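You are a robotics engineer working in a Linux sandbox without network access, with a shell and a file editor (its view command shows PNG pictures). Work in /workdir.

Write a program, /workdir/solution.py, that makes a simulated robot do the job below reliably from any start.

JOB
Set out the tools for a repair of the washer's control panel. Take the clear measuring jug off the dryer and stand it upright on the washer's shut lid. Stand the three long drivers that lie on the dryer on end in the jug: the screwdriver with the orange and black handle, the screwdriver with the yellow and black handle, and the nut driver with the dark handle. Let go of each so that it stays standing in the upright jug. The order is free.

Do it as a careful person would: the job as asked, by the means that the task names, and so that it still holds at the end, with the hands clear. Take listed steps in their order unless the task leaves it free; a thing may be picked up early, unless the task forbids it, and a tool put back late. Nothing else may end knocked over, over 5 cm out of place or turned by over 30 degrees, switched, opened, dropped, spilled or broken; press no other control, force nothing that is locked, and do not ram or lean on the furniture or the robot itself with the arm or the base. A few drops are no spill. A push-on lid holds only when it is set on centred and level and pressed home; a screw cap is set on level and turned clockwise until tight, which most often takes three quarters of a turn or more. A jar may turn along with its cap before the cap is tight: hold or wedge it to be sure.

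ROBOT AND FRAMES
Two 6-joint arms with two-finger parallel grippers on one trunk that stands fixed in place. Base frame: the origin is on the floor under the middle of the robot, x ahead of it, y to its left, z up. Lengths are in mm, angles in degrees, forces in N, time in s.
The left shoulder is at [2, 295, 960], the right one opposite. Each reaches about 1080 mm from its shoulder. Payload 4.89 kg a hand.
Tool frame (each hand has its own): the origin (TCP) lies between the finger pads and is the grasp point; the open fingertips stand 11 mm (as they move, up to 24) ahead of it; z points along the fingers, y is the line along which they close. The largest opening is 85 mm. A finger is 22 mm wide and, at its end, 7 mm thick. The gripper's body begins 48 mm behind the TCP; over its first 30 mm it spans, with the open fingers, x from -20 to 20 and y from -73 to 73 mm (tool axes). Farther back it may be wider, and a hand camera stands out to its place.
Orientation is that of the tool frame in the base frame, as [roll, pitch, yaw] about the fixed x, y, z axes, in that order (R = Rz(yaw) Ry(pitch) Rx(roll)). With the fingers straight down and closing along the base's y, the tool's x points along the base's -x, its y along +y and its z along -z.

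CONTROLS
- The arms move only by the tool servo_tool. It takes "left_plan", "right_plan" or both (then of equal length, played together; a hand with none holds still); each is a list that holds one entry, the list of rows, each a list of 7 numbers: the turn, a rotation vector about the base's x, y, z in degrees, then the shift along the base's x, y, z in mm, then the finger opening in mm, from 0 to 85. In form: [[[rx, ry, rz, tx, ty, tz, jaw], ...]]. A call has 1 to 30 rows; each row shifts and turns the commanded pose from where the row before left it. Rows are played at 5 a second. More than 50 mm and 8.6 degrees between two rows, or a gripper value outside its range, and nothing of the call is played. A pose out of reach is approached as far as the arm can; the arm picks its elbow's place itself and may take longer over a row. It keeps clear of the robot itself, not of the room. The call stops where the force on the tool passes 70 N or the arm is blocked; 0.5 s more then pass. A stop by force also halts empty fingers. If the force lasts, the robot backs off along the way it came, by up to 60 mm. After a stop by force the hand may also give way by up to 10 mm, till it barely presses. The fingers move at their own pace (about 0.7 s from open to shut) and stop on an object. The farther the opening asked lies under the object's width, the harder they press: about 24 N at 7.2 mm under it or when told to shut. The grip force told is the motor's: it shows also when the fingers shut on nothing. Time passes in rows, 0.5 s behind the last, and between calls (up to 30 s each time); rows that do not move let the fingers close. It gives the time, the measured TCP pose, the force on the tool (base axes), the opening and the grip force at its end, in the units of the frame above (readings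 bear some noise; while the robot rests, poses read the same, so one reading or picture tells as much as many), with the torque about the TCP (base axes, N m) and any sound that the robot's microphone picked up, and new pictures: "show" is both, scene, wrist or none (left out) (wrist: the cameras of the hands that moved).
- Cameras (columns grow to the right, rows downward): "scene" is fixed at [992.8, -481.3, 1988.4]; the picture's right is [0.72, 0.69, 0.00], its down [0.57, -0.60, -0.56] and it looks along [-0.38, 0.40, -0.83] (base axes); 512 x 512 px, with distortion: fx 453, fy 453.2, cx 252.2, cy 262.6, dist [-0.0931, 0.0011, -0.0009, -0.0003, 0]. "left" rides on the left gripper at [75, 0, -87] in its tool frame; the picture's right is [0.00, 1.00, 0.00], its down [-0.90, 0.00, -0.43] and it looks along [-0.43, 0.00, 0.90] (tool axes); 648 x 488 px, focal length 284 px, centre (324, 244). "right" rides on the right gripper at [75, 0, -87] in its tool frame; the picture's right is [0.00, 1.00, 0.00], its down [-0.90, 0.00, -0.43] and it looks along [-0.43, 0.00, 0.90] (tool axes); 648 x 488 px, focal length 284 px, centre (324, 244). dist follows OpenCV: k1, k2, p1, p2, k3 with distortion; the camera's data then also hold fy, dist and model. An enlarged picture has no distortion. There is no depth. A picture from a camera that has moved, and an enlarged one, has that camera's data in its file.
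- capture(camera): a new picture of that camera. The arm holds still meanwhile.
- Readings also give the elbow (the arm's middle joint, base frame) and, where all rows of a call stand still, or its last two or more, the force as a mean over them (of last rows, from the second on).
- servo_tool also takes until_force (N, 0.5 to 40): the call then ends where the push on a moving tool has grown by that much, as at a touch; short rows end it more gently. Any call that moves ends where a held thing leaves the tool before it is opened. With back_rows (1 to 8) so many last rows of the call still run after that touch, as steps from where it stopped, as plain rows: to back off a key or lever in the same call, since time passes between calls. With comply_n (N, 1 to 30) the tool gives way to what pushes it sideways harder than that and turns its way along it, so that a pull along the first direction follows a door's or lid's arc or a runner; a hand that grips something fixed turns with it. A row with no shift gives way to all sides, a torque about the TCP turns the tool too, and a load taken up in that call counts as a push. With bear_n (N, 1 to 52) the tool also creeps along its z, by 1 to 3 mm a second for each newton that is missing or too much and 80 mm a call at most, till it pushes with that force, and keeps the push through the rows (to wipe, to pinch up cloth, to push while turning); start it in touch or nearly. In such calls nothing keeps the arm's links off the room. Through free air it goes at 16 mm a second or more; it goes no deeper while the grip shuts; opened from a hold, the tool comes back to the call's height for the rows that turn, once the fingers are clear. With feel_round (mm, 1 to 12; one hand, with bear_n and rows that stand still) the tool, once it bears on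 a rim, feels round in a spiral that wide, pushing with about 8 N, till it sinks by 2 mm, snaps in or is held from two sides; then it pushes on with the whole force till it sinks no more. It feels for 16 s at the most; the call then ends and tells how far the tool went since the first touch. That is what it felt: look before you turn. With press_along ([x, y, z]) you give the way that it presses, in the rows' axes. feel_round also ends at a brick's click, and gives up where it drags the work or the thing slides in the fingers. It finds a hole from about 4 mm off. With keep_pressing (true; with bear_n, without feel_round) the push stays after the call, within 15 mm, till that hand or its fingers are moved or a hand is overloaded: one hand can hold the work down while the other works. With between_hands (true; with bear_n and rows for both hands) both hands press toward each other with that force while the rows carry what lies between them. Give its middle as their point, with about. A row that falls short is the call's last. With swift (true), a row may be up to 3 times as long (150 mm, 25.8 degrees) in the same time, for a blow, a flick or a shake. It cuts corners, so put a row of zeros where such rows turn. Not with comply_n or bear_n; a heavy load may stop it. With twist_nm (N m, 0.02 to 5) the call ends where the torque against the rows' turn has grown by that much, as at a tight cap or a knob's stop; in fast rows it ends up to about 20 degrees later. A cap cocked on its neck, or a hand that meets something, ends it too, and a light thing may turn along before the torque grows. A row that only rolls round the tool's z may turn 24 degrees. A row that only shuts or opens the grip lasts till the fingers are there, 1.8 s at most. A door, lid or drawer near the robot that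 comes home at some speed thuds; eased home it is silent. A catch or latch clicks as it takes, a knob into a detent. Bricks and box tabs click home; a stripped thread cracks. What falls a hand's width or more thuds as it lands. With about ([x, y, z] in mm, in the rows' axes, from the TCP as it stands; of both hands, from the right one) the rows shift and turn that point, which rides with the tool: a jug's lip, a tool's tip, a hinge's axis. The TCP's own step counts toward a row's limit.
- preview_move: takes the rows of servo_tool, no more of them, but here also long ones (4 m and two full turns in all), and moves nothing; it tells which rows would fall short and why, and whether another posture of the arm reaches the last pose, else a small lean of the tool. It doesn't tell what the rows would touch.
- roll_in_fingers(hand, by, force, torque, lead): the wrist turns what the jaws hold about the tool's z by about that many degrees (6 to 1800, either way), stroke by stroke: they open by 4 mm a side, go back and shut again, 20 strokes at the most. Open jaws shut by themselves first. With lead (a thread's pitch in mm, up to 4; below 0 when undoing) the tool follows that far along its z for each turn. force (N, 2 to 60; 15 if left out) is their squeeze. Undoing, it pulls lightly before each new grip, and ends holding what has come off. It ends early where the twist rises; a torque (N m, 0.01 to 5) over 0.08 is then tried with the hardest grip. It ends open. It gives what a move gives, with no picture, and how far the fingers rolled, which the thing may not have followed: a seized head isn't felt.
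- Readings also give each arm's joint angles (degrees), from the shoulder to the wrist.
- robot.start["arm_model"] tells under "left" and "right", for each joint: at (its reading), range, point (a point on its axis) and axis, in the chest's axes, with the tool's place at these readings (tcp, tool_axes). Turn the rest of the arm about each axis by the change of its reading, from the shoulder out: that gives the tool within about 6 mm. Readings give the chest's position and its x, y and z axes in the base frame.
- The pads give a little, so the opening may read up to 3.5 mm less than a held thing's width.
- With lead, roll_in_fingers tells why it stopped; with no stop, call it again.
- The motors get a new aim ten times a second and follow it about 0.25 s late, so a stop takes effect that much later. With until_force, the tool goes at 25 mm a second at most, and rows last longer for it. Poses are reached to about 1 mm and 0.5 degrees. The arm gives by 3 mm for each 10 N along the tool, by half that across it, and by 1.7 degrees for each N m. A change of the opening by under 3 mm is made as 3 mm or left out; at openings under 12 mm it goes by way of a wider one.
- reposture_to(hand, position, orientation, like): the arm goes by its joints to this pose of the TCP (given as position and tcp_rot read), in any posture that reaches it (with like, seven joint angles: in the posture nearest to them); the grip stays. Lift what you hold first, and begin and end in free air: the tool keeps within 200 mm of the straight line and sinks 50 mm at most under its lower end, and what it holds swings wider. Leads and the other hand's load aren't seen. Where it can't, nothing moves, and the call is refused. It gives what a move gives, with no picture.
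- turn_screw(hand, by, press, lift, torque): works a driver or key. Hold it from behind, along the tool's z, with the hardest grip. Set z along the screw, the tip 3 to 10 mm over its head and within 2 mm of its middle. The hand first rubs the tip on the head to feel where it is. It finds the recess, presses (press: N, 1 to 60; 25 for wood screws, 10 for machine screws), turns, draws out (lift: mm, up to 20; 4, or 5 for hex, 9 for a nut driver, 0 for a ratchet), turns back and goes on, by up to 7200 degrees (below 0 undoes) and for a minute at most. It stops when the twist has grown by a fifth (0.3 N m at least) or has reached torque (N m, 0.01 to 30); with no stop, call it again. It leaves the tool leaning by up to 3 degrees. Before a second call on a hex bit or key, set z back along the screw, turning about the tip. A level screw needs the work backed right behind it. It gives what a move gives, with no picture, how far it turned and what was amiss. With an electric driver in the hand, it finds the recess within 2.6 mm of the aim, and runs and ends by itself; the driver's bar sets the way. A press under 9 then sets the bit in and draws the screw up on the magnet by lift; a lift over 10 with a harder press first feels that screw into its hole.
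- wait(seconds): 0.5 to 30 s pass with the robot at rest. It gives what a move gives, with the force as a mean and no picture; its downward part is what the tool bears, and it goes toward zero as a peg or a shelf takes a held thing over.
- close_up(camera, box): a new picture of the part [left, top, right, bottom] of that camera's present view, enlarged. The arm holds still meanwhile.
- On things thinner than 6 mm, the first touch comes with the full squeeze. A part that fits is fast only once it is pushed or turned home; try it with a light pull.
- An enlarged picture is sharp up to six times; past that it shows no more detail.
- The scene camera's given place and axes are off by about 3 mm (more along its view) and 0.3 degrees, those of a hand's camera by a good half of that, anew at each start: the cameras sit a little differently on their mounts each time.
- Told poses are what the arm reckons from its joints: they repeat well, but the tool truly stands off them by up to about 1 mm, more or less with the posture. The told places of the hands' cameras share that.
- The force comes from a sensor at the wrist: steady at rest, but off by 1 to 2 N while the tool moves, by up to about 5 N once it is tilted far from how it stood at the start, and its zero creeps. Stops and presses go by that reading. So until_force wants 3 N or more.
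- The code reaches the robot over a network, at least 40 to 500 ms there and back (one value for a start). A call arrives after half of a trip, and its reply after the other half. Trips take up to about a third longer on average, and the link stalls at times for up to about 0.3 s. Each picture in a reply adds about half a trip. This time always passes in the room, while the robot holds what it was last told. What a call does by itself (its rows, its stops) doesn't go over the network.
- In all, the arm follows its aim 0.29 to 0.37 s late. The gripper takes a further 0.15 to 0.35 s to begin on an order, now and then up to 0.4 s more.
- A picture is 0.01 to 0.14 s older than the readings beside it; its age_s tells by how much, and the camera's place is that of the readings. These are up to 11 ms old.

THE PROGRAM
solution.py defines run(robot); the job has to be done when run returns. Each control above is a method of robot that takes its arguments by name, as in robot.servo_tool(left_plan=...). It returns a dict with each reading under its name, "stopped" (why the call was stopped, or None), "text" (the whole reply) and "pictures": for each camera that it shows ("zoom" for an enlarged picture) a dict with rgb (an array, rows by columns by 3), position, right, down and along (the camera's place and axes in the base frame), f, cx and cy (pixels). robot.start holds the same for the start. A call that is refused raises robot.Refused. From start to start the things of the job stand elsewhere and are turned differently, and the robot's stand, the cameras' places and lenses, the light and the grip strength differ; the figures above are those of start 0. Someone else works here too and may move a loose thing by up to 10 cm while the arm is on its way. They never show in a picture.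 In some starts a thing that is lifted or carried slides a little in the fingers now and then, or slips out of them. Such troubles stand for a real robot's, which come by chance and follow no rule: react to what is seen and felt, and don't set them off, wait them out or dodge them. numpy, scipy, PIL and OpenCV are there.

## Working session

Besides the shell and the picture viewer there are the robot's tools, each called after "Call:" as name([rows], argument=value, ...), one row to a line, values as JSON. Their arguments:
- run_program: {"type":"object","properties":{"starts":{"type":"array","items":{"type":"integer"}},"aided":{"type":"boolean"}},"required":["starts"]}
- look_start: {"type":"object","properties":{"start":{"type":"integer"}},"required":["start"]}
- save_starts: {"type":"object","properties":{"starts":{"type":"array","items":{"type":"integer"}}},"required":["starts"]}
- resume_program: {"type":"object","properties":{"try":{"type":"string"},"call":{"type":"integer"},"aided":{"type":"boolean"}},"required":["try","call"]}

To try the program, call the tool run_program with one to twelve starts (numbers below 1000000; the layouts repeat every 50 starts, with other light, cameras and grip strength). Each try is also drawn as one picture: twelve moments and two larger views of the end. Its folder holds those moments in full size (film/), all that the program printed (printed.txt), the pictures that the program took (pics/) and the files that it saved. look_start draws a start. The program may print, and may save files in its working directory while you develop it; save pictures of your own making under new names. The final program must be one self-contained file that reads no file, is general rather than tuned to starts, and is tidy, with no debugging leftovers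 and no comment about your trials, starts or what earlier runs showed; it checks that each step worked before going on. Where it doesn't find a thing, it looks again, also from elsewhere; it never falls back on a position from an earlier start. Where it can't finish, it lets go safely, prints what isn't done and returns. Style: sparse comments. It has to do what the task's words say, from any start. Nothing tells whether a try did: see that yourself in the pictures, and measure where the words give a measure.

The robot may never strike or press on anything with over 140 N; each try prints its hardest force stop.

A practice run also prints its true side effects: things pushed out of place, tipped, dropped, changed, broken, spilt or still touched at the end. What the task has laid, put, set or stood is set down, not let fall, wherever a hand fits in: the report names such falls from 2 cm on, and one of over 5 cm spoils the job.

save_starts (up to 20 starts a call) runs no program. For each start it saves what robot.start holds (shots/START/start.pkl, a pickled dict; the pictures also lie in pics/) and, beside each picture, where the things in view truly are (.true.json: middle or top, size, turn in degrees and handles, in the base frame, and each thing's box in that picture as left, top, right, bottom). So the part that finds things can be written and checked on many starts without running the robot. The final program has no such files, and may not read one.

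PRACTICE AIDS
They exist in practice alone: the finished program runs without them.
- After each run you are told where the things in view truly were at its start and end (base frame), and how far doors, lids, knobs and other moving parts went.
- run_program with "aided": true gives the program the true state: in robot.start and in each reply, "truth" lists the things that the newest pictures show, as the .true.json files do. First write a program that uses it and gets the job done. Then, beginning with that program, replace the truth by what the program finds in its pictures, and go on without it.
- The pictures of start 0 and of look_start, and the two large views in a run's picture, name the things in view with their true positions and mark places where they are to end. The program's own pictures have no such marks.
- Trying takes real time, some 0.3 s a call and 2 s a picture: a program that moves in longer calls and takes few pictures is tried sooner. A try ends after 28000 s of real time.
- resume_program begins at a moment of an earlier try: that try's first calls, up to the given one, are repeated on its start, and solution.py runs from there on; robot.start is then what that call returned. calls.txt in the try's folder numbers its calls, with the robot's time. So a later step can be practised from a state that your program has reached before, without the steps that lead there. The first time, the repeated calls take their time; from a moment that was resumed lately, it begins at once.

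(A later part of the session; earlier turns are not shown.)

```bash
cd /workdir/dev && ls && cat build.sh && wc -l p*.py && cat p1_core.py
```

```text
build.sh
data.py
ed.py
exec_aided.py
exp_grasp.py
exp_jug.py
explore1.py
io_.py
kin.py
montage.py
old
p1_core.py
p2_plan.py
p3_vision.py
p4_job.py
p5_dev.py
summ.py
t1.py
t10.py
t11.py
t12.py
t13.py
t14.py
t15.py
t16.py
t17.py
t18.py
t19.py
t2.py
t20.py
t21.py
t3.py
t4.py
t5.py
t6.py
t7.py
t8.py
t9.py
truthlib.py
vlib.py
#!/bin/sh
cd /workdir/dev
if [ "$1" = dev ]; then cat p1_core.py p2_plan.py p3_vision.py p4_job.py p5_dev.py; else cat p1_core.py p2_plan.py p3_vision.py p4_job.py; fi > ../solution.py
python3 -m py_compile ../solution.py && wc -l ../solution.py
  378 p1_core.py
  355 p2_plan.py
  358 p3_vision.py
  379 p4_job.py
   65 p5_dev.py
 1535 total
"""Stand the measuring jug on the washer's lid, then stand the three long drivers in it."""
from collections import Counter
from dataclasses import dataclass
from itertools import islice, product

import cv2
import numpy as np
from scipy import ndimage
from scipy.spatial.distance import cdist
from scipy.spatial.transform import Rotation

# Sizes of the things in mm. Plan extents (x0, x1, y0, y1) count from the middle of the lid.
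DRYER_Z, LID_Z = 972.0, 992.0
LID = (-195.0, 205.0, -278.0, 278.0)
DRYER = (-232.0, 290.0, -1068.0, -400.0)
WASHER = (-275.0, 251.0, -337.0, 343.0)
JUG_H, JUG_FOOT, JUG_RIM, JUG_FLOOR, JUG_HANDLE = 145.0, 48.0, 60.0, 4.0, 93.0
LENGTH = {"orange": 204.0, "yellow": 214.0, "dark": 229.0}
HANDLE = {"orange": 100.0, "yellow": 107.0, "dark": 105.0}
NAME = {"jug": "measuring jug", "orange": "orange screwdriver", "yellow": "yellow screwdriver", "dark": "nut driver"}

UP = np.array([0.0, 0.0, 1.0])
FINGERS_DOWN = np.diag([-1.0, 1.0, -1.0])
ARM_BASE = np.array([60.0, -420.0, 960.0])
UPPER_ARM, FOREARM, WRIST_SIDE, WRIST_LINK, TOOL = 425.0, 392.2, 133.3, 99.7, 242.0
JOINT_LOW = np.array([-100.0, -60.0, 14.0, -55.0, 25.0, -172.0])
JOINT_HIGH = np.array([120.0, 100.0, 150.0, 260.0, 155.0, 172.0])


class Trouble(Exception):
    """A step that did not work out."""


class Stuck(Trouble):
    """A step that is unlikely to work out until something else has changed."""


# ---------------------------------------------------------------- geometry

def unit(v):
    v = np.asarray(v) * 1.0
    return v / np.sqrt(np.einsum("...i,...i", v, v))[..., None]


def turn(axis, degrees):
    return Rotation.from_rotvec(unit(axis) * np.radians(degrees)).as_matrix()


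def heading(degrees):
    a = np.radians(degrees)
    return np.stack([np.cos(a), np.sin(a), np.zeros_like(a)], -1)


def bearing(v):
    return float(np.degrees(np.arctan2(v[1], v[0])))


def wrap(degrees):
    return (degrees + 180.0) % 360.0 - 180.0


def flat(v):
    return float(np.hypot(v[0], v[1]))


def frame(z, x):
    """Axes with z as given and x as near to the given one as can be."""
    z = unit(z)
    x = unit(x - (x @ z) * z)
    return np.stack([x, np.cross(z, x), z], 1)


def aim(azimuth, pitch):
    """Fingers raised by pitch from straight down towards azimuth, the camera behind them."""
    return turn(UP, azimuth) @ turn([0, 1, 0], -pitch) @ FINGERS_DOWN


def segment_distance(points, a, b):
    t = np.clip((points - a) @ (b - a) / ((b - a) @ (b - a)), 0, 1)
    return np.linalg.norm(points - a - t[..., None] * (b - a), axis=-1)


@dataclass
class Pose:
    p: np.ndarray
    R: np.ndarray

    def moved(self, shift):
        return Pose(self.p + shift, self.R)

    def backed(self, mm):
        return self.moved(-mm * self.R[:, 2])

    def turned(self, R, about):
        return Pose(about + R @ (self.p - about), R @ self.R)

    def place(self, local):
        return np.asarray(local) @ self.R.T + self.p

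    def local(self, points):
        return (np.asarray(points) - self.p) @ self.R


def sample(curve, mm=30.0, degrees=6.5):
    """Poses along curve(0..1), no more than one row apart."""
    probe = [curve(t) for t in np.linspace(0, 1, 7)]
    rows = 0.0
    for a, b in zip(probe, probe[1:]):
        angle = np.degrees(np.arccos(np.clip((np.trace(a.R.T @ b.R) - 1) / 2, -1, 1)))
        rows = max(rows, 6 * np.linalg.norm(b.p - a.p) / mm, 6 * angle / degrees)
    n = int(rows) + 1
    return [curve(k / n) for k in range(1, n + 1)]


def line(a, b, mm=30.0, about=np.zeros(3), spin=0.0):
    """From a to b with the tool's point `about` going straight, and `spin` degrees about the vertical."""
    rest = Rotation.from_matrix(turn(UP, -spin) @ b.R @ a.R.T).as_rotvec()
    start, end = a.place(about), b.place(about)

    def curve(t):
        R = turn(UP, spin * t) @ Rotation.from_rotvec(rest * t).as_matrix() @ a.R
        return Pose(start + t * (end - start) - R @ about, R)
    return sample(curve, mm)


# ---------------------------------------------------------------- things

@dataclass
class Jug:
    foot: np.ndarray
    yaw: float

    @property
    def middle(self):
        return self.foot

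    def balls(self):
        ring = heading(np.arange(0, 360, 30.0))
        points = [self.foot + ring * (r - 6) + z * UP for r, z in ((50, 6), (55, 70), (60, 139))]
        points.append(self.foot + heading(self.yaw) * JUG_HANDLE + np.outer([30, 80, 130], UP))
        points = np.concatenate(points)
        return points, np.full(len(points), 6.0)

    def distance(self, points):
        d = points - self.foot
        r, z = np.hypot(d[..., 0], d[..., 1]), d[..., 2]
        wall = JUG_FOOT - 1 + (JUG_RIM - JUG_FOOT) * np.clip(z / JUG_H, 0, 1)
        out = np.hypot(r - wall, np.maximum(z - JUG_H, 0)) - 1.5
        h = heading(self.yaw)
        for (r0, z0), (r1, z1), size in (((60, 131), (JUG_HANDLE, 128), 10), ((JUG_HANDLE, 128), (JUG_HANDLE, 30), 10),
                                         ((-58, 125), (-68, 141), 5)):
            out = np.minimum(out, segment_distance(d, r0 * h + z0 * UP, r1 * h + z1 * UP) - size)
        return out


@dataclass
class Driver:
    kind: str
    butt: np.ndarray
    axis: np.ndarray

    @classmethod
    def lying(cls, kind, x, y, yaw, top):
        return cls(kind, np.array([x, y, top + 17.5]), unit(heading(yaw) - 0.058 * UP))

    @property
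    def tip(self):
        return self.at(LENGTH[self.kind])

    @property
    def middle(self):
        return self.at(50)

    @property
    def yaw(self):
        return bearing(self.axis)

    def at(self, mm):
        return self.butt + np.multiply.outer(mm, self.axis)

    def balls(self):
        handle = np.linspace(16, HANDLE[self.kind] - 13, 5)
        shaft = np.linspace(HANDLE[self.kind] + 4, LENGTH[self.kind] - 4, 14)
        radii = np.r_[16, 16.5, 16, 14, 13, np.full(13, 4.0), 7.0 if self.kind == "dark" else 4.0]
        return self.at(np.r_[handle, shaft]), radii

    def distance(self, points):
        handle = segment_distance(points, self.at(16), self.at(HANDLE[self.kind] - 30)) - 16.5
        neck = segment_distance(points, self.at(16), self.at(HANDLE[self.kind] - 12)) - 13
        return np.minimum(np.minimum(handle, neck), segment_distance(points, self.at(16), self.tip) - 4.5)

    def held_by(self, pose):
        return Driver(self.kind, pose.local(self.butt), self.axis @ pose.R)

    def placed_by(self, pose):
        return Driver(self.kind, pose.place(self.butt), pose.R @ self.axis)


@dataclass
class Clutter:
    """Another low thing on the dryer, as a rounded bar."""
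    a: np.ndarray
    b: np.ndarray
    radius: float

    def distance(self, points):
        level = points * [1, 1, 0] + self.a[2] * UP
        beside = segment_distance(level, self.a, self.b) - self.radius
        above = points[..., 2] - (DRYER_Z + 31)
        return np.hypot(np.maximum(beside, 0), np.maximum(above, 0)) + np.minimum(np.maximum(beside, above), 0)


@dataclass
class Body:
    """An arm with its hand, as balls."""
    centres: np.ndarray
    radii: np.ndarray

    def distance(self, points):
        return (cdist(points.reshape(-1, 3), self.centres) - self.radii).min(1).reshape(points.shape[:-1])


@dataclass
class Machines:
    lid: np.ndarray

    def inside(self, points, extent):
        """How far points lie within a plan extent; negative outside."""
        x, y = points[..., 0] - self.lid[0], points[..., 1] - self.lid[1]
        return np.minimum(np.minimum(x - extent[0], extent[1] - x), np.minimum(y - extent[2], extent[3] - y))

    def top(self, points):
        on = np.maximum(self.inside(points, DRYER), self.inside(points, WASHER)) > 0
        return np.where(self.inside(points, LID) > 0, LID_Z, np.where(on, DRYER_Z, DRYER_Z - 40))

    def spots(self, step, beyond=0.0):
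        """A grid of points on both tops, reaching this far beyond their edges."""
        x, y = np.meshgrid(np.arange(WASHER[0] - beyond, DRYER[1], step), np.arange(DRYER[2] - beyond, WASHER[3] + beyond, step))
        points = self.lid + np.c_[x.ravel(), y.ravel(), 0 * x.ravel()]
        points[:, 2] = np.maximum(self.top(points), DRYER_Z)
        return points[np.maximum(self.inside(points, DRYER), self.inside(points, WASHER)) > -beyond]

    def within(self, point, extent, margin):
        """The nearest point that lies this far inside a plan extent."""
        low, high = self.lid[:2] + extent[::2], self.lid[:2] + extent[1::2]
        return np.r_[np.clip(point[:2], low + margin, high - margin), point[2]]

    def distance(self, points):
        x, y, z = points[..., 0] - self.lid[0], points[..., 1] - self.lid[1], points[..., 2]
        lid = np.hypot(np.minimum(self.inside(points, LID), 0), np.maximum(z - LID_Z, 0))
        foot = np.where(y > WASHER[2] - 30, WASHER[1], DRYER[1])
        knobs = np.clip((z - DRYER_Z - 25) * 0.8, 0, 26)
        panel = np.maximum(0.9 * (foot - x) + 0.43 * (z - DRYER_Z) - knobs, z - 1135)
        walls = np.minimum(y - DRYER[2] + 380, DRYER[1] + 130 - x)
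        return np.minimum(np.minimum(z - DRYER_Z, lid), np.minimum(panel, walls))


def hand_balls(jaw):
    """Balls that cover the hand and its camera, in the tool frame."""
    w, end = jaw / 2, fingertip(jaw)
    balls = [(0, 0, -100, 42), (0, 0, -140, 42), (0, 0, -190, 46), (0, 0, -TOOL, 60), (80, 0, -98, 28), (52, 0, -115, 22)]
    for s in (-1, 1):
        balls += [(x, s * (w + 4), end - back, 4.5) for x in (-7, 7) for back in (4.5, 15, 26, 36)]
        balls += [(0, s * (w + 13), end - 48, 14), (0, s * (w + 17), -55, 17), (0, s * 46, -80, 21), (0, s * 18, -68, 22)]
    balls = np.array(balls, float)
    return balls[:, :3], balls[:, 3]


def fingertip(jaw):
    return 24.0 - 13.0 * (jaw / 85.0) ** 2.4


def clearance(poses, balls, obstacles):
    """The least gap between balls that ride with the tool and any obstacle."""
    points = np.einsum("nij,kj->nki", np.array([q.R for q in poses]), balls[0]) + np.array([q.p for q in poses])[:, None]
    return min([float((o.distance(points) - balls[1]).min()) for o in obstacles], default=np.inf)


# ---------------------------------------------------------------- arms

class Arm:
    def __init__(self, robot, side, readings):
        self.robot, self.side, self.readings = robot, side, readings
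        self.mirror = np.array([1.0, 1.0 if side == "right" else -1.0, 1.0])
        self.base = ARM_BASE * self.mirror
        self.jaw = 85.0

    @property
    def pose(self):
        angles = self.readings[self.side + "_tcp_rot"]
        return Pose(np.array(self.readings[self.side + "_position"], float),
                    Rotation.from_euler("xyz", angles, degrees=True).as_matrix())

    @property
    def width(self):
        return float(self.readings[self.side + "_grip_width"])

    @property
    def body(self):
        points, radii = hand_balls(self.width)
        links = self.solve([self.pose])[1][0]
        links = links[~np.isnan(links).any(1)]
        return Body(np.r_[self.pose.place(points), links], np.r_[radii, np.full(len(links), 62.0)])

    def solve(self, poses):
        """Joint angles in the elbow-up posture (NaN out of reach), and points along the wrist and forearm."""
        R = np.array([q.R for q in poses])
        x, z = R[:, :, 0] * self.mirror, R[:, :, 2] * self.mirror
        w = np.array([q.p for q in poses]) * self.mirror - TOOL * z - ARM_BASE
        with np.errstate(invalid="ignore"):
            pan = np.degrees(np.arctan2(w[:, 1], w[:, 0]) - np.arcsin(WRIST_SIDE / (np.hypot(w[:, 0], w[:, 1]))))
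            out, side = heading(pan), heading(pan + 90)
            link = unit(np.cross(side, z))
            wrist = w + WRIST_LINK * link
            u, v = (wrist * out).sum(1), wrist[:, 2]
            elbow = np.arccos((u * u + v * v - UPPER_ARM ** 2 - FOREARM ** 2) / (2 * UPPER_ARM * FOREARM))
            lift = np.arctan2(u, v) - np.arctan2(FOREARM * np.sin(elbow), UPPER_ARM + FOREARM * np.cos(elbow))
            bend = lift + elbow + np.arctan2(-link[:, 2], -(link * out).sum(1))
            swing = np.arccos((z * side).sum(1))
            roll = np.arctan2((np.cross(link, x) * z).sum(1), (link * x).sum(1))
        joint = UPPER_ARM * (np.sin(lift)[:, None] * out + np.cos(lift)[:, None] * UP)
        end = wrist - WRIST_SIDE * side
        links = np.stack([wrist, end, (wrist + end) / 2, 0.75 * end + 0.25 * joint, (end + joint) / 2], 1)
        return np.c_[pan, np.degrees(np.c_[lift, elbow, bend, swing, roll])], (links + ARM_BASE) * self.mirror

    def forward(self, joints):
        pan, lift, elbow, bend, swing, roll = joints
        out, side = heading(pan), heading(pan + 90)
        up = [turn(side, a) @ UP for a in (lift, lift + elbow)]
        link = turn(side, lift + elbow - bend) @ -out
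        z = turn(link, swing) @ side
        p = UPPER_ARM * up[0] + FOREARM * up[1] + WRIST_SIDE * side - WRIST_LINK * link + TOOL * z + ARM_BASE
        return Pose(p * self.mirror, frame(z * self.mirror, turn(z, roll) @ link * self.mirror))

    def slack(self, poses, obstacles=()):
        """Degrees to the nearest joint limit along a path; negative where the arm can't follow it."""
        joints, links = self.solve(poses)
        if np.isnan(joints).any() or np.abs(np.diff(joints[:, 5])).max(initial=0) > 170:
            return -1.0
        if any(o.distance(links).min() < 70 for o in obstacles):
            return -1.0
        return float(np.minimum(joints - JOINT_LOW, JOINT_HIGH - joints).min())

    def sweep(self, a, b):
        """From a to b by even turns of the joints."""
        qa, qb = self.solve([a, b])[0]
        return sample(lambda t: self.forward(qa + t * (qb - qa)), 42.0, 7.5)

    def guided(self, a, b, about, knots):
        """Like sweep, but the tool's point `about` passes through knots, given as (share of the turn, point)."""
        qa, qb = self.solve([a, b])[0]
        knots = [(0.0, a.place(about))] + knots + [(1.0, b.place(about))]
        path = []
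        for (s0, p0), (s1, p1) in zip(knots, knots[1:]):
            def curve(t):
                R = self.forward(qa + (s0 + t * (s1 - s0)) * (qb - qa)).R
                return Pose(p0 + t * (p1 - p0) - R @ about, R)
            path += sample(curve, 28.0)
        return path

    def play(self, path, jaw=None, **options):
        """Follows the path; returns why it was stopped, or None."""
        self.jaw = self.jaw if jaw is None else float(jaw)
        rows = []
        for a, b in zip([self.pose] + path, path):
            spin, shift = np.degrees(Rotation.from_matrix(b.R @ a.R.T).as_rotvec()), b.p - a.p
            parts = int(max(np.linalg.norm(spin) / 8.4, np.linalg.norm(shift) / 48)) + 1
            rows += [[*spin / parts, *shift / parts, self.jaw]] * parts
        for part in np.array_split(np.round(rows, 3), (len(rows) + 29) // 30):
            reply = self.robot.servo_tool(**{self.side + "_plan": [part.tolist()]}, **options)
            self.readings.update(reply)
            if reply["stopped"]:
                return reply["stopped"]
        return None

    def grip(self, jaw, rows=3):
        self.jaw = float(jaw)
        self.readings.update(self.robot.servo_tool(**{self.side + "_plan": [[[0] * 6 + [self.jaw]] * rows]}))
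```

```bash
cd /workdir/dev && cat p2_plan.py
```

```text
# ---------------------------------------------------------------- planning

JUG_JAW, DRIVER_JAW, RELEASE_JAW = 50.0, 60.0, 48.0
APPROACH, JUG_LIFT, JUG_HOP, DRIVER_LIFT, BALANCE = 110.0, 26.0, 56.0, 48.0, 70.0


def joined(*parts):
    return np.concatenate([b[0] for b in parts]), np.concatenate([b[1] for b in parts])


def carried(thing, pose):
    points, radii = thing.balls()
    return pose.local(points), radii


def looking(eye, target):
    """The hand's pose that aims its camera, hanging under it, from the eye at the target."""
    R = frame(target - eye, -UP) @ turn([0, 1, 0], 25.5)
    return Pose(eye - R @ [75, 0, -87], R)


def plan_travel(arm, start, goal, jaw, obstacles):
    """A way for the empty hand, raised as far as it has to be."""
    def raised(pose, mm):
        return [pose.moved(mm * UP - 0.4 * mm * unit((pose.p - arm.base) * [1, 1, 0]))] * (mm > 0)

    hand, best, widest = hand_balls(jaw), None, 2.0
    home = Pose(arm.base + [400, 130, 470] * arm.mirror, aim(0, 10))
    need = min(30.0, clearance([start, goal], hand, obstacles) - 3)
    for via, first, last in sorted(product((0, 1), (0, 60, 130, 210), (0, 60, 130, 210)), key=lambda o: 300 * o[0] + o[1] + o[2]):
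        keys = [start] + raised(start, first) + [home] * via + raised(goal, last) + [goal]
        if np.isnan(arm.solve(keys)[0]).any():
            continue
        path = [q for a, b in zip(keys, keys[1:]) for q in arm.sweep(a, b)]
        links = arm.solve(path)[1]
        gap = min([clearance(path, hand, obstacles)] + [o.distance(links).min() - 40 for o in obstacles])
        if gap > need:
            return path
        if gap > widest:
            best, widest = path, gap
    return best


def rim_grasp(jug, where, sense, pitch, camera):
    """One finger inside and one outside the wall, pointing down and along it."""
    out, along = heading(where), sense * heading(where + 90)
    rise = unit(UP + out * (JUG_RIM - JUG_FOOT) / JUG_H)
    z = -np.cos(np.radians(pitch)) * rise + np.sin(np.radians(pitch)) * along
    pads = jug.foot + (JUG_RIM - 3) * out + JUG_H * UP - 21 * rise
    return Pose(pads - 5 * z, frame(z, camera * along))


def jug_spot(machines):
    """The place on the lid that is farthest in and still easy to reach."""
    corner = machines.lid + [LID[0] + 115, LID[2] + 100, 0]
    spots = [corner + t * (machines.lid - corner) for t in np.linspace(1, 0, 11)]
    return next((s for s in spots if flat(s - ARM_BASE) < 890), corner)


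def jug_routes(jug, goal, machines, others):
    """Ways for the jug's foot, low over the tops; first those that keep off the edges and go round other things."""
    routes = []
    for via in [(jug.foot + goal) / 2, *machines.spots(50)]:
        legs = [np.linspace(a, b, int(flat(b - a) / 10) + 1, endpoint=False) for a, b in ((jug.foot, via), (via, goal))]
        points = np.r_[legs[0], legs[1], goal[None]] * [1, 1, 0] + (DRYER_Z + 15) * UP
        over = np.any([o.distance(points) < JUG_FOOT + 12 for o in others] + [np.zeros(len(points), bool)], 0)
        edge = machines.inside(points, (DRYER[0], WASHER[1] - 90, DRYER[2], WASHER[3])) < 60
        step = (machines.inside(points, DRYER) < 30) & (machines.inside(points, LID) < 30)
        height = np.where(machines.inside(points, LID) > -JUG_FOOT - 20, LID_Z, DRYER_Z) + JUG_LIFT
        height = np.maximum(height, over * (DRYER_Z + JUG_HOP))
        index = np.arange(len(points))
        points[:, 2] = (height - 10 * np.maximum(np.abs(index - index[:, None]) - 1, 0)).max(1)
        routes.append((len(points) + 6 * over.sum() + 4 * edge.sum() + 2 * step.sum(), points))
    return [points for _, points in sorted(routes, key=lambda o: o[0])]


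def jug_grasps(arm, jug, machines, others):
    """Grasps of the jug's wall, best first."""
    hand, options = hand_balls(JUG_JAW), []
    for off, side, sense, pitch, camera in product((40, 55, 70, 85, 100, 115, 128, 145), (-1, 1), (-1, 1),
                                                   (5, 15, 25, 33, 40, 47, 55), (-1, 1)):
        grasp = rim_grasp(jug, jug.yaw + side * off, sense, pitch, camera)
        ends = [grasp.backed(APPROACH), grasp, grasp.moved(JUG_HOP * UP)]
        slack = arm.slack(ends, [machines])
        if slack > 0:
            gap = min(clearance(ends[:2], hand, [machines] + others), clearance(ends[:2], hand, [jug]) + 6)
            if gap > 8:
                options.append((min(gap, 22) + min(slack, 12) - abs(off - 88) / 5 - abs(pitch - 15) / 4 - 4 * camera, grasp))
    return [grasp for _, grasp in sorted(options, key=lambda o: -o[0])]


def plan_jug(arm, jug, machines, others, goal):
    """How to move the jug to the goal: (grasp, way, the hand's pose at the goal)."""
    routes, grasps = jug_routes(jug, goal, machines, others), jug_grasps(arm, jug, machines, others)
    for choice, grasp in product((routes[:3], routes[3:30:3]), grasps[:40]):
        load, foot = joined(hand_balls(5), carried(jug, grasp)), grasp.local(jug.foot)
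        for route, off in product(choice, (0, -15, 15, -30, 30, -45, 45)):
            spin = wrap(bearing(goal - arm.base) + off - bearing(grasp.R[:, 2]))

            def curve(t):
                R = turn(UP, spin * t) @ grasp.R
                return Pose([np.interp(t, np.linspace(0, 1, len(route)), c) for c in route.T] - R @ foot, R)
            down = grasp.turned(turn(UP, spin), jug.foot).moved(goal - jug.foot)
            if arm.slack([down, down.backed(APPROACH)], [machines]) > 3:
                path, room = [curve(0)] + sample(curve, 22), [machines] + others
                if arm.slack([grasp] + path + [down], [machines]) > 0 and \
                        clearance(path, load, room) > min(10, clearance(path[:1], load, room) - 1):
                    return grasp, path, down
    return None


def driver_grasp(driver, at, tilt, camera=1, roll=0.0):
    """Across the handle, the fingers leaning towards the tip by tilt and the camera on the tip's side (1) or not."""
    along = heading(driver.yaw)
    z = turn(along, roll) @ (np.sin(np.radians(tilt)) * along - np.cos(np.radians(tilt)) * UP)
    R = frame(z, camera * along)
    lowest = max(fingertip(jaw) * -z[2] + (jaw / 2 + 6) * abs(R[2, 1]) for jaw in (32, DRIVER_JAW)) + 11 * abs(R[2, 0])
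    height = 17.5 - 0.058 * at
    return Pose(driver.at(at) - z * (3.0 + lowest - height) / -z[2], R)


def pick_gap(arm, grasp, machines, others):
    """Room for the hand on its way to a lying driver, or -1 where the arm can't go."""
    ends = [grasp.backed(APPROACH), grasp.backed(40), grasp]
    if arm.slack(ends + [grasp.moved((DRIVER_LIFT + 18) * UP)], [machines]) <= 0:
        return -1.0
    points, radii = hand_balls(DRIVER_JAW)
    body = points[:, 2] < -45
    if clearance(ends, (points[body], radii[body]), [machines]) < 12:
        return -1.0
    return clearance(ends, (points, radii), others)


def standing_grasp(arm, driver, machines, others, room=7.0):
    """A grasp near the butt from which the driver can be stood in the jug."""
    for tilt in (43, 36, 29):
        grasp = driver_grasp(driver, 31, tilt)
        if pick_gap(arm, grasp, machines, others) > room:
            return grasp
    return None


def hand_for(held, goal, pointing):
    """The hand's pose that puts the held driver at the goal, with the fingers pointing about as given."""
    R = frame(goal.axis, pointing) @ frame(held.axis, UP).T
    return Pose(goal.tip - R @ held.tip, R)


def leaning(kind, jug, towards, back, aside, share):
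    """A driver with its tip on the jug's floor, leaning by a share of the way to the rim."""
    depth = JUG_H - JUG_FLOOR
    reach = np.sqrt((JUG_RIM - 3) ** 2 - aside ** 2) + back
    lean = share * (np.arctan2(reach, depth) - np.arcsin(19.5 / np.hypot(reach, depth)))
    up = np.cos(lean) * UP + np.sin(lean) * heading(towards)
    tip = jug.foot + JUG_FLOOR * UP - back * heading(towards) + aside * heading(towards + 90)
    return Driver(kind, tip + LENGTH[kind] * up, -up)


def entry_length(goal):
    return (JUG_H + 22) / -goal.axis[2]


def insertions(arm, held, jug, standing, room, tried):
    """Ways to stand the held driver in the jug, best first: (goal, the hand's pose there).

    The shafts all pass the jug's middle on the same side, so that they miss each other."""
    ahead = bearing(jug.foot - arm.base)
    hand, radii = hand_balls(RELEASE_JAW), held.balls()[1]
    options = []
    tips = ((13, 6), (16, 11), (20, 17), (24, 24), (13, 0), (13, -7), (22, -17))
    for towards, (rank, (back, aside)), share in product(range(-165, 181, 15), enumerate(tips), (1.0, 0.5)):
        goal = leaning(held.kind, jug, ahead + towards, back, aside, share)
        if any(flat(goal.tip - t.tip) < 12 and flat(goal.butt - t.butt) < 30 for t in tried):
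            continue
        points, slides = goal.balls()[0], np.arange(0, entry_length(goal), 12.0)
        way = points - np.multiply.outer(slides, goal.axis)[:, None]
        gap = min([(o.distance(way) - radii).min() for o in standing], default=20.0)
        merit = min(gap, 10) * 3 + 70 * share - 3 * rank
        if len(standing) < 2:
            merit -= abs(abs(towards) - 62) / 5
        if gap > -4:
            options.append((merit, goal))
    ranked = []
    for merit, goal in sorted(options, key=lambda o: -o[0]):
        if len(ranked) > 150:
            break
        for off in (0, -18, 18, -36, 36, -54, 54):
            final = hand_for(held, goal, heading(ahead + off))
            ends = [final.moved(-goal.axis * 90), final, final.backed(40), final.backed(APPROACH)]
            slack = arm.slack(ends, room)
            if slack > 0:
                gap = min(clearance(ends, hand, standing + room), clearance(ends, hand, [jug]) + 4)
                if gap > 2:
                    ranked.append((merit + min(gap, 18) * 1.5 + min(slack, 8) - abs(off) / 9, goal, final))
    return [(goal, final) for _, goal, final in sorted(ranked, key=lambda o: -o[0])]


def way_down(arm, held, goal, final):
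    """From the tip just over the rim to just over the floor; tilted back at first where reach is short."""
    mouth = final.moved(-goal.axis * entry_length(goal))
    tip = mouth.place(held.tip)
    sideways = np.cross(final.R[:, 2], UP)
    for tilt in (0, 8, 16, 24, 32, 40):
        over = mouth.turned(turn(sideways, tilt), tip)
        path = [over] + line(over, final.moved(-goal.axis * 80), 5, held.tip)
        if arm.slack(path) > 2:
            return path + line(path[-1], final.moved(-goal.axis * 20), 4)
    return None


def way_up(arm, start, held, over, obstacles, wide=False):
    """From a level driver beside the jug to one with its tip over the mouth."""
    load, middle = joined(hand_balls(32), held.balls()), held.at(BALANCE)
    here, there = start.place(middle), over.place(middle)
    need = min(12.0, clearance([start, over], load, obstacles) - 1)
    choices = product((70, 110, 150), (0.0, -0.3), (0.2, 0.5, 0.8)) if wide else product((0, 35, 70), (0.4, 0.15), (0.8, 0.95, 0.6))
    for extra, along, share in choices:
        beside = np.r_[(here + along * (there - here))[:2], there[2] + extra - 10]
        knots = [(share, beside)] + [(1.0, there + extra * UP)] * (extra > 0)
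        path = arm.guided(start, over, middle, knots)
        if arm.slack([start] + path, obstacles) > 0 and clearance(path, load, obstacles) > need:
            return path
    return None


def level_pose(pose, held, middle, yaw):
    """The hand moved and turned about the vertical so that the driver's middle and yaw are as given."""
    turned = pose.turned(turn(UP, yaw - bearing(pose.R @ held.axis)), pose.p)
    return turned.moved(middle - turned.place(held.at(BALANCE)))


def level_way(arm, start, held, keys, machines, obstacles):
    """A way on to the key poses that keeps the driver level, and turns it only well inside a machine's top."""
    load, middle = joined(hand_balls(32), held.balls()), held.at(BALANCE)
    need = min(8.0, clearance([start, keys[-1]], load, obstacles + [machines]) - 1)
    here, there = start.place(middle), keys[0].place(middle)
    extent = LID if machines.inside(there, WASHER) > 0 else DRYER
    spots = [machines.lid + [x, y, there[2] - LID_Z] for x in extent[0] + np.array([85, 150, 220])
             for y in np.linspace(extent[2] + 90, extent[3] - 90, 5)]
    spots.sort(key=lambda s: flat(s - here) + flat(s - there))
    spin = wrap(bearing(keys[0].R @ held.axis) - bearing(start.R @ held.axis))
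    onward = [q for a, b in zip(keys, keys[1:]) for q in line(a, b, 30)]
    if arm.slack(keys + onward[::-1], obstacles + [machines]) <= 0 or \
            clearance(keys + onward, load, obstacles + [machines]) < need:
        return None
    roll = arm.solve([start, keys[0]])[0][:, 5]
    total = min((spin, spin - 360, spin + 360), key=lambda a: abs(a * arm.mirror[1] + roll[1] - roll[0]))
    for spot in [None] + spots:
        first = start.moved((machines.within(np.r_[here[:2], there[2]], extent, 70) if spot is None else spot) - here)
        second = first if spot is None else first.turned(turn(UP, total), spot)
        legs = [(start, first, 0.0), (first, keys[0], total)] if spot is None else \
            [(start, first, 0.0), (first, second, total), (second, keys[0], 0.0)]
        path = [q for a, b, angle in legs for q in line(a, b, 30, middle, angle)]
        if arm.slack([start] + path, obstacles + [machines]) > 0 and clearance(path, load, obstacles + [machines]) > need:
            return path + onward
    return None


def ways_to_jug(arm, start, held, jug, machines, obstacles):
    """Level ways to the jug's side; the gap between the machines is crossed lengthwise, tip first."""
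    here = start.place(held.at(BALANCE))
    if here[1] > machines.lid[1] + WASHER[2]:
        yield [start]
    if abs((start.R @ held.axis)[2]) > 0.6:
        return
    for yaw, dx in ((112, -35), (68, 55), (90, 110), (90, 0), (112, 0), (68, 10), (90, -100), (68, 100), (112, -70), (125, -40)):
        keys = [np.array([jug.foot[0] + dx, machines.lid[1] + y, max(here[2], DRYER_Z + 13 + DRIVER_LIFT)])
                for y in (DRYER[3] - 60, WASHER[2] + 30)]
        poses = [level_pose(start, held, key, yaw) for key in keys]
        if clearance(poses[1:], held.balls(), [jug]) > 18 and keys[0][0] > machines.lid[0] + DRYER[0] + 60:
            path = level_way(arm, start, held, poses, machines, obstacles)
            if path:
                yield path


def entries(arm, held, jug, standing, room, tried):
    """The best ways into the jug: (goal, the hand's pose there, the way down)."""
    found = []
    for goal, final in insertions(arm, held, jug, standing, room, tried):
        down = way_down(arm, held, goal, final) if sum(flat(goal.butt - other.butt) < 35 for other, *_ in found) < 2 else None
        if down and clearance(down, held.balls(), standing) > -4:
            found.append((goal, final, down))
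            if len(found) == 6:
                break
    return found


def plan_carry(arm, start, held, jug, standing, machines, others, tried=()):
    """From a lifted driver to one over the jug's mouth: (goal, the hand's pose there, level way, way up)."""
    room = [machines] + [o for o in others if isinstance(o, Body)]
    ways_in = entries(arm, held, jug, standing, room, tried)
    levels = sorted(ways_to_jug(arm, start, held, jug, machines, others), key=len) if ways_in else []
    for wide, starts in ((False, levels), (True, levels), (True, [[start]])):
        for (goal, final, down), level in product(ways_in, starts):
            up = way_up(arm, level[-1], held, down[0], [machines] + others, wide)
            if up:
                return goal, final, level, up
    return None


def shifting_grasps(arm, driver, machines, others):
    """Grasps near the driver's centre of mass, for laying it down elsewhere."""
    options = []
    for at, tilt, camera, roll in product((62, 40, 24), (0, -14, 14, -28, 28, -42, 42), (1, -1), (0, -13, 13, -22, 22)):
        if tilt * camera > -30:
            grasp = driver_grasp(driver, at, tilt, camera, roll)
            gap = pick_gap(arm, grasp, machines, others)
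            if gap > 0:
                slack = arm.slack([grasp.moved(60 * UP)])
                options.append((min(gap, 14) * 2 + min(slack, 10) - abs(tilt) / 7 - abs(roll) + at / 5, grasp))
    return [grasp for _, grasp in sorted(options, key=lambda o: -o[0])]


def resting_places(driver, machines, others, yaws, tops):
    """Free places on these tops to lay the driver, the nearest first."""
    here, places = driver.at(BALANCE), []
    for extent, top in tops:
        crossing = (here[1] > machines.lid[1] + WASHER[2] - 30) != (top == LID_Z)
        for dx, dy, yaw in product(np.arange(extent[0] + 80, extent[1] - 80, 50), np.arange(extent[2] + 70, extent[3] - 60, 50), yaws):
            x, y, _ = machines.lid + [dx, dy, 0] - BALANCE * heading(yaw)
            goal = Driver.lying(driver.kind, x, y, yaw, top)
            points = goal.balls()[0]
            if machines.inside(points[:5], extent).min() > 55 and machines.inside(points, extent).min() > 10 and \
                    all(o.distance(points).min() > 35 for o in others) and np.linalg.norm(goal.butt - driver.butt) > 30:
                cost = flat(goal.at(BALANCE) - here) + abs(wrap(yaw - driver.yaw)) + abs(wrap(yaw - 90)) + 400 * crossing
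                places.append((cost, goal))
    return [goal for _, goal in sorted(places, key=lambda o: o[0])]


def plan_shift(arm, taker, driver, machines, others, halfway):
    """How the arm lays a driver where the taker can grasp its butt, or halfway: just in the open on the dryer.

    Returns the grasp, the way and the hand's pose at its end."""
    def takeable(goal):
        retakes = [driver_grasp(goal, 62, 0, camera) for camera in (1, -1)] if halfway else [driver_grasp(goal, 31, 43)]
        return any(taker.slack([q.moved(70 * UP), q.backed(APPROACH)]) > 12 and pick_gap(taker, q, machines, others) > 25 for q in retakes)

    grasps = shifting_grasps(arm, driver, machines, others)
    if not grasps:
        return None
    yaws, tops = (range(0, 360, 30), [(DRYER, DRYER_Z)]) if halfway else (range(60, 151, 15), [(DRYER, DRYER_Z), (LID, LID_Z)])
    goals = list(islice(filter(takeable, resting_places(driver, machines, others, yaws, tops)), 40))
    for lift, goal, grasp in product((DRIVER_LIFT, 280.0)[:1 + halfway], goals, grasps[:6] + grasps[6::6]):
        held = driver.held_by(grasp)
        down = level_pose(grasp, held, goal.at(BALANCE), goal.yaw)
        if pick_gap(arm, down, machines, others) > 15:
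            lifted = grasp.moved((lift + np.clip(down.p[2] - grasp.p[2], 0, 20)) * UP)
            above = down.moved([0, 0, lifted.p[2] - down.p[2]])
            if clearance(line(grasp, lifted), joined(hand_balls(32), held.balls()), others) > -2:
                path = level_way(arm, lifted, held, [above], machines, others)
                if path:
                    return grasp, [lifted] + path + line(above, down.moved(DRIVER_LIFT * UP)), down
    return None
```

```bash
cd /workdir/dev && cat p4_job.py
```

```text
# ---------------------------------------------------------------- doing

MACHINES_FIT, JUG_FIT, JUG_STILL_FIT, HANDLE_FIT, LYING_FIT, STANDING_FIT = 0.4, 0.48, 0.3, 0.5, 0.52, 0.42


class Job:
    def __init__(self, robot):
        self.robot, self.readings = robot, dict(robot.start)
        self.left, self.right = Arm(robot, "left", self.readings), Arm(robot, "right", self.readings)
        self.machines, self.jug, self.lying, self.standing, self.clutter = None, None, {}, {}, []
        self.just_seen = None
        self.holder, self.held_width, self.trail = None, 0.0, []
        self.undone = ["jug", *LENGTH]

    # ---- moving

    def around(self, arm, but=None):
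        """What this arm has to keep clear of, apart from the machines."""
        other = self.left if arm is self.right else self.right
        things = [self.jug, *self.lying.values(), *self.standing.values(), *self.clutter, other.body]
        return [t for t in things if t is not None and t is not but]

    def travel(self, arm, goal, jaw=85.0):
        if np.linalg.norm(arm.pose.p - goal.p) < 3 and np.allclose(arm.pose.R, goal.R, atol=0.02) and arm.jaw == jaw:
            return
        obstacles = self.around(arm) + [self.machines] * (self.machines is not None)
        path = plan_travel(arm, arm.pose, goal, max(jaw, arm.jaw), obstacles)
        if path is None:
            raise Stuck(f"no free way for the {arm.side} hand")
        stopped = arm.play(path, jaw)
        if stopped or np.linalg.norm(arm.pose.p - goal.p) > 12:
            raise Trouble(f"the {arm.side} hand did not get there: {stopped}")

    def park(self, arm):
        self.travel(arm, next(pose for owner, pose in self.lookouts() if owner is arm))

    def carry(self, path, **guard):
        """Moves what is held; returns whether the guard ended the move."""
        arm = self.holder
        stopped = arm.play(path, **guard)
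        self.trail += path[:np.argmin([np.linalg.norm(q.p - arm.pose.p) for q in path])] if stopped else path
        if arm.width < 0.4 * self.held_width or "left the tool" in (stopped or ""):
            self.let_go()
            raise Trouble("it slipped out of the fingers")
        if stopped and not guard:
            raise Trouble(f"the move was stopped: {stopped}")
        return bool(stopped)

    def retrace(self, length):
        """Takes what is held back along the way it came, until the trail is this long."""
        kept = self.trail[:length]
        self.carry(self.trail[length - 1:][::-1])
        self.trail = kept

    def let_go(self):
        arm, self.holder = self.holder, None
        arm.grip(RELEASE_JAW, 4)
        arm.play(line(arm.pose, arm.pose.backed(APPROACH), 12))

    def set_down(self, down):
        arm = self.holder
        for _ in range(3):
            height = arm.pose.p[2]
            self.carry(line(arm.pose, down.moved(-8 * UP), 1.5), until_force=4)
            if arm.pose.p[2] < down.p[2] + 5 or height - arm.pose.p[2] < 2.5:
                break
        self.let_go()

    def put_back(self):
        grasp = self.trail[0]
        if len(self.trail) > 2:
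            self.retrace(2)
        self.set_down(grasp)

    # ---- looking

    def look(self, arm):
        reply = self.robot.capture(camera=arm.side)
        return View(reply["pictures"][arm.side], [self.left.body, self.right.body])

    def survey(self):
        for x, y, z in ((500, 0, 1360), (440, 120, 1450), (560, -100, 1400)):
            for arm, side in ((self.left, 420), (self.right, -250)):
                self.travel(arm, Pose(np.array([x, y + side, z], float), aim(0, 15)))
            machines, fit = find_machines([self.look(self.left), self.look(self.right)])
            if fit > MACHINES_FIT:
                self.machines = machines
                return
        raise Stuck("the washer and the dryer were not found")

    def lookouts(self):
        """Places to look down from: over the whole dryer, over the whole washer, then over parts of them."""
        places = ((self.right, -185, -735, 408, 13), (self.left, -185, 20, 408, 13), (self.right, -30, -680, 358, 24),
                  (self.right, -190, -450, 340, 8), (self.right, -190, -950, 320, 8), (self.left, -90, -120, 370, 20))
        poses = [(arm, Pose(self.machines.lid + [x, y, z], aim(0, pitch))) for arm, x, y, z, pitch in places]
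        return [(arm, pose) for arm, pose in poses if arm.slack([pose]) > 0]

    def posts(self, arm, foot):
        """Places from which this hand can watch a jug on the lid."""
        azimuths = (120, 175, 95) if arm is self.left else (250, 230)
        poses = [looking(foot + 370 * heading(azimuth) + 350 * UP, foot + 140 * UP) for azimuth in azimuths]
        return [pose for pose in poses if arm.slack([pose]) > 0]

    def see_jug(self, views, near=None):
        """The jug as the views show it, or None; and how well its handle shows."""
        jug, fit, handle_fit = find_jug(views, self.machines, near)
        stayed = jug is not None and near is not None and flat(jug.foot - near) < 10
        if fit < (JUG_STILL_FIT if stayed else JUG_FIT):
            return None, 0.0
        if handle_fit < HANDLE_FIT and self.jug is not None and flat(jug.foot - self.jug.foot) < 15:
            jug.yaw = self.jug.yaw
        return jug, handle_fit

    def see_drivers(self, view, kinds, near=None):
        """Those of these drivers that the view shows lying, no two in one place."""
        fits = [fit for kind in kinds for fit in find_lying([view], self.machines, kind, near)]
        taken = [d for d in [*self.lying.values(), *self.standing.values()] if d.kind not in kinds]
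        found = {}
        for driver, fit in sorted(fits, key=lambda o: -o[1]):
            free = all(np.linalg.norm(driver.middle - d.middle) > 25 for d in taken + list(found.values()))
            if fit > LYING_FIT and free and driver.kind not in found:
                found[driver.kind] = driver
        return found

    def search(self, name):
        """Looks for the jug or a lying driver from one lookout after another, noting all that lies there."""
        best = None
        for number, (arm, pose) in enumerate(self.lookouts()):
            try:
                self.travel(arm, pose)
            except Stuck:
                continue
            view = self.look(arm)
            found = self.see_drivers(view, [k for k in LENGTH if k not in self.standing])
            self.lying.update({k: d for k, d in found.items() if number == 0 or k == name or k not in self.lying})
            if number == 0:
                self.clutter = find_clutter(view, self.machines, self.lying.values())
            if name in found:
                return True
            if name == "jug":
                jug, handle_fit = self.see_jug([view])
                if jug and (best is None or handle_fit > best):
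                    self.jug, best = jug, handle_fit
                if best is not None and best > HANDLE_FIT and (len(self.lying) + len(self.standing) == 3 or number > 1):
                    break
        return best is not None

    def see_standing(self, views):
        """Updates the drivers in the jug; returns how well each shows."""
        fits = {}
        for kind, last in self.standing.items():
            self.standing[kind], fits[kind] = find_standing(views, self.machines, kind, self.jug, last)
        return fits

    def watch_jug(self, views):
        """Follows the jug on the lid, and the drivers in it; returns whether it has moved."""
        jug, _ = self.see_jug(views, self.jug.foot)
        for pose in self.posts(self.left, self.jug.foot):
            if jug is None:
                self.travel(self.left, pose)
                views = [self.look(self.left)]
                jug, _ = self.see_jug(views)
        if jug is None:
            raise Stuck("the jug does not show upright")
        if flat(jug.foot - self.jug.foot) < 6:
            return False
        spin = turn(UP, jug.yaw - self.jug.yaw)
        self.standing = {k: Driver(k, jug.foot + spin @ (d.butt - self.jug.foot), spin @ d.axis) for k, d in self.standing.items()}
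        self.jug = jug
        self.see_standing(views)
        return True

    def inspect_jug(self):
        """Pictures of the jug from several sides."""
        views = []
        for arm, count in ((self.right, 1), (self.left, 2)):
            for pose in self.posts(arm, self.jug.foot)[:count]:
                self.travel(arm, pose)
                views.append(self.look(arm))
            self.park(arm)
        self.watch_jug(views)
        return views

    # ---- the steps

    def sight(self, arm, thing):
        """The thing as this hand's camera shows it near its last place, or None."""
        view = self.look(arm)
        if isinstance(thing, Jug):
            return self.see_jug([view], thing.foot)[0]
        return self.see_drivers(view, [thing.kind], thing.middle).get(thing.kind)

    def pick(self, arm, thing, grasp, lift):
        """Takes the thing by this grasp, corrected by what the hand sees on its way there, and lifts it."""
        is_jug = isinstance(thing, Jug)
        jaw, thinnest, thickest = (JUG_JAW, 2, 9) if is_jug else (DRIVER_JAW, 24, 39)
        self.travel(arm, grasp.backed(APPROACH), jaw)
        for second in (False, True):
            seen = self.sight(arm, thing)
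            if seen is None:
                raise Trouble("it does not show where it was")
            spin = wrap(seen.yaw - thing.yaw)
            if np.linalg.norm(seen.middle - thing.middle) > 14 or abs(spin) > (20 if is_jug else 10):
                self.note(seen)
                raise Trouble("it is not where it was")
            aimed = grasp.turned(turn(UP, 0 if is_jug else spin), thing.middle).moved(seen.middle - thing.middle)
            arm.play(line(arm.pose, aimed.backed(70), 15))
            arm.play(line(arm.pose, aimed, 4.5), until_force=8)
            if np.linalg.norm(arm.pose.p - aimed.p) < 6:
                now = seen if second else self.sight(arm, seen)
                if now and flat(now.middle - seen.middle) < 10 and (is_jug or abs(wrap(now.yaw - seen.yaw)) < 12):
                    break
            arm.play(line(arm.pose, aimed.backed(APPROACH), 12))
        else:
            raise Trouble("the fingers met something on the way")
        arm.grip(0, 5)
        self.holder, self.held_width, self.trail = arm, arm.width, [arm.pose]
        if not thinnest < arm.width < thickest:
            self.let_go()
            raise Trouble("the fingers missed it")
        if not is_jug:
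            del self.lying[thing.kind]
        self.carry(line(arm.pose, arm.pose.moved(lift * UP), 10))
        self.trail = [self.trail[0], arm.pose]

    def note(self, thing):
        if isinstance(thing, Jug):
            self.jug = thing
        else:
            self.lying[thing.kind], self.just_seen = thing, thing.kind

    def jug_is_set(self):
        return self.jug is not None and self.machines.inside(self.jug.foot, LID) > JUG_FOOT + 5 and \
            (bool(self.standing) or flat(self.jug.foot - jug_spot(self.machines)) < 50)

    def move_jug(self):
        arm, goal = self.right, jug_spot(self.machines)
        if not self.search("jug"):
            raise Stuck("it does not show upright")
        if self.jug_is_set():
            return
        self.travel(self.left, self.posts(self.left, goal)[0])
        jug = self.jug
        plan = plan_jug(arm, jug, self.machines, self.around(arm, jug), goal)
        if plan is None:
            raise Stuck("there is no grasp of it")
        grasp, path, down = plan
        self.pick(arm, jug, grasp, path[0].p[2] - grasp.p[2])
        self.carry(path)
        self.set_down(down)
        self.jug = Jug(goal, jug.yaw + bearing(down.R @ grasp.R[0]))
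        self.watch_jug([self.look(arm), self.look(self.left)])

    def shift(self, driver):
        """Lays the driver where the right hand can take it by its butt."""
        for halfway, arm in product((False, True), (self.right, self.left)):
            if arm is self.left:
                self.park(self.right)
            plan = plan_shift(arm, self.right, driver, self.machines, self.around(arm, driver), halfway)
            if plan:
                grasp, path, down = plan
                self.pick(arm, driver, grasp, path[0].p[2] - grasp.p[2])
                self.carry(path)
                self.set_down(down)
                self.note(driver.held_by(grasp).placed_by(down))
                return
        raise Stuck("there is no grasp of it")

    def plan_entry(self, start, held, but=None, tried=()):
        return plan_carry(self.right, start, held, self.jug, list(self.standing.values()), self.machines, self.around(self.right, but), tried)

    def insert(self, held):
        """Takes the held driver to the jug, lowers it until its tip is on the floor, and lets go."""
        arm, tried = self.right, []
        for _ in range(9):
            plan = self.plan_entry(arm.pose, held, tried=tried)
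            if plan is None:
                break
            goal, final, level, up = plan
            self.carry(level)
            if self.watch_jug([self.look(self.left)]):
                continue
            self.carry(up)
            views = [self.look(arm), self.look(self.left)]
            held, _ = find_held(views, self.machines, held, arm.pose)
            final = hand_for(held, goal, final.R[:, 2])
            down = way_down(arm, held, goal, final)
            if self.watch_jug(views[1:]) or down is None or clearance([final], hand_balls(RELEASE_JAW), self.around(arm)) < -2:
                continue
            self.carry(line(arm.pose, down[0], 5, held.tip))
            outside = len(self.trail)
            if not self.carry(down, until_force=6):
                self.carry(line(arm.pose, final.moved(20 * goal.axis), 1.3), until_force=3.5)
            floor = self.jug.foot[2] + JUG_FLOOR
            if arm.pose.place(held.tip)[2] > floor + 7:
                held, _ = find_held([self.look(arm), self.look(self.left)], self.machines, held, arm.pose)
            if arm.pose.place(held.tip)[2] < floor + 7 + 3 * len(tried):
                self.standing[held.kind] = held.placed_by(arm.pose)
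                self.let_go()
                return
            tried.append(goal)
            self.retrace(outside)
        raise Stuck("there is no way into the jug")

    def stand(self, kind):
        arm, known, self.just_seen = self.right, self.just_seen == kind, None
        if not known and not self.search(kind):
            driver, fit = find_standing(self.inspect_jug(), self.machines, kind, self.jug)
            if fit < STANDING_FIT or any(np.linalg.norm(driver.middle - d.middle) < 22 for d in self.standing.values()):
                raise Stuck("it was not found")
            self.standing[kind] = driver
            return
        self.travel(self.left, self.posts(self.left, self.jug.foot)[0])
        if self.watch_jug([self.look(self.left)]) and not self.jug_is_set():
            return
        driver = self.lying[kind]
        grasp = standing_grasp(arm, driver, self.machines, self.around(arm, driver))
        if grasp is None or self.plan_entry(grasp.moved(DRIVER_LIFT * UP), driver.held_by(grasp), driver) is None:
            self.shift(driver)
            return
        self.pick(arm, driver, grasp, DRIVER_LIFT)
        self.insert(driver.held_by(grasp))
        views = [self.look(arm), self.look(self.left)]
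        self.watch_jug(views[1:])
        self.see_standing(views)

    def check(self):
        """Looks at the result; a driver that turns out to lie about is to be stood again."""
        fits = self.see_standing(self.inspect_jug())
        self.undone = ["jug"] * (not self.jug_is_set()) + [k for k in LENGTH if fits.get(k, 0) < STANDING_FIT]
        doubtful = [self.standing.pop(k) for k in self.undone if k in self.standing]
        self.standing.update({d.kind: d for d in doubtful if not self.search(d.kind)})

    def work(self):
        self.survey()
        tries, stuck = Counter(), Counter()

        def pending():
            names = [k for k in LENGTH if k not in self.standing] if self.jug_is_set() else ["jug"]
            return [name for name in names if tries[name] < 20 and stuck[name] < 3]

        while pending():
            name = min(pending(), key=stuck.__getitem__)
            tries[name] += 1
            try:
                if name == "jug":
                    self.move_jug()
                else:
                    self.stand(name)
            except (Trouble, self.robot.Refused) as trouble:
                print(f"{NAME[name]}: {trouble}")
                stuck[name] += isinstance(trouble, Stuck)
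                self.free_hands()
            if not pending() and self.jug_is_set():
                self.check()

    def free_hands(self):
        try:
            if self.holder:
                self.put_back()
        except (Trouble, self.robot.Refused):
            if self.holder:
                self.let_go()


def run(robot):
    job = Job(robot)
    try:
        job.work()
    except (Trouble, robot.Refused) as trouble:
        print(f"Stopped: {trouble}")
    finally:
        job.free_hands()
    if job.undone:
        print("Not seen to stand in its place:", ", ".join(NAME[name] for name in job.undone))
    else:
        print("The jug stands on the washer's lid with the three drivers standing in it.")
```

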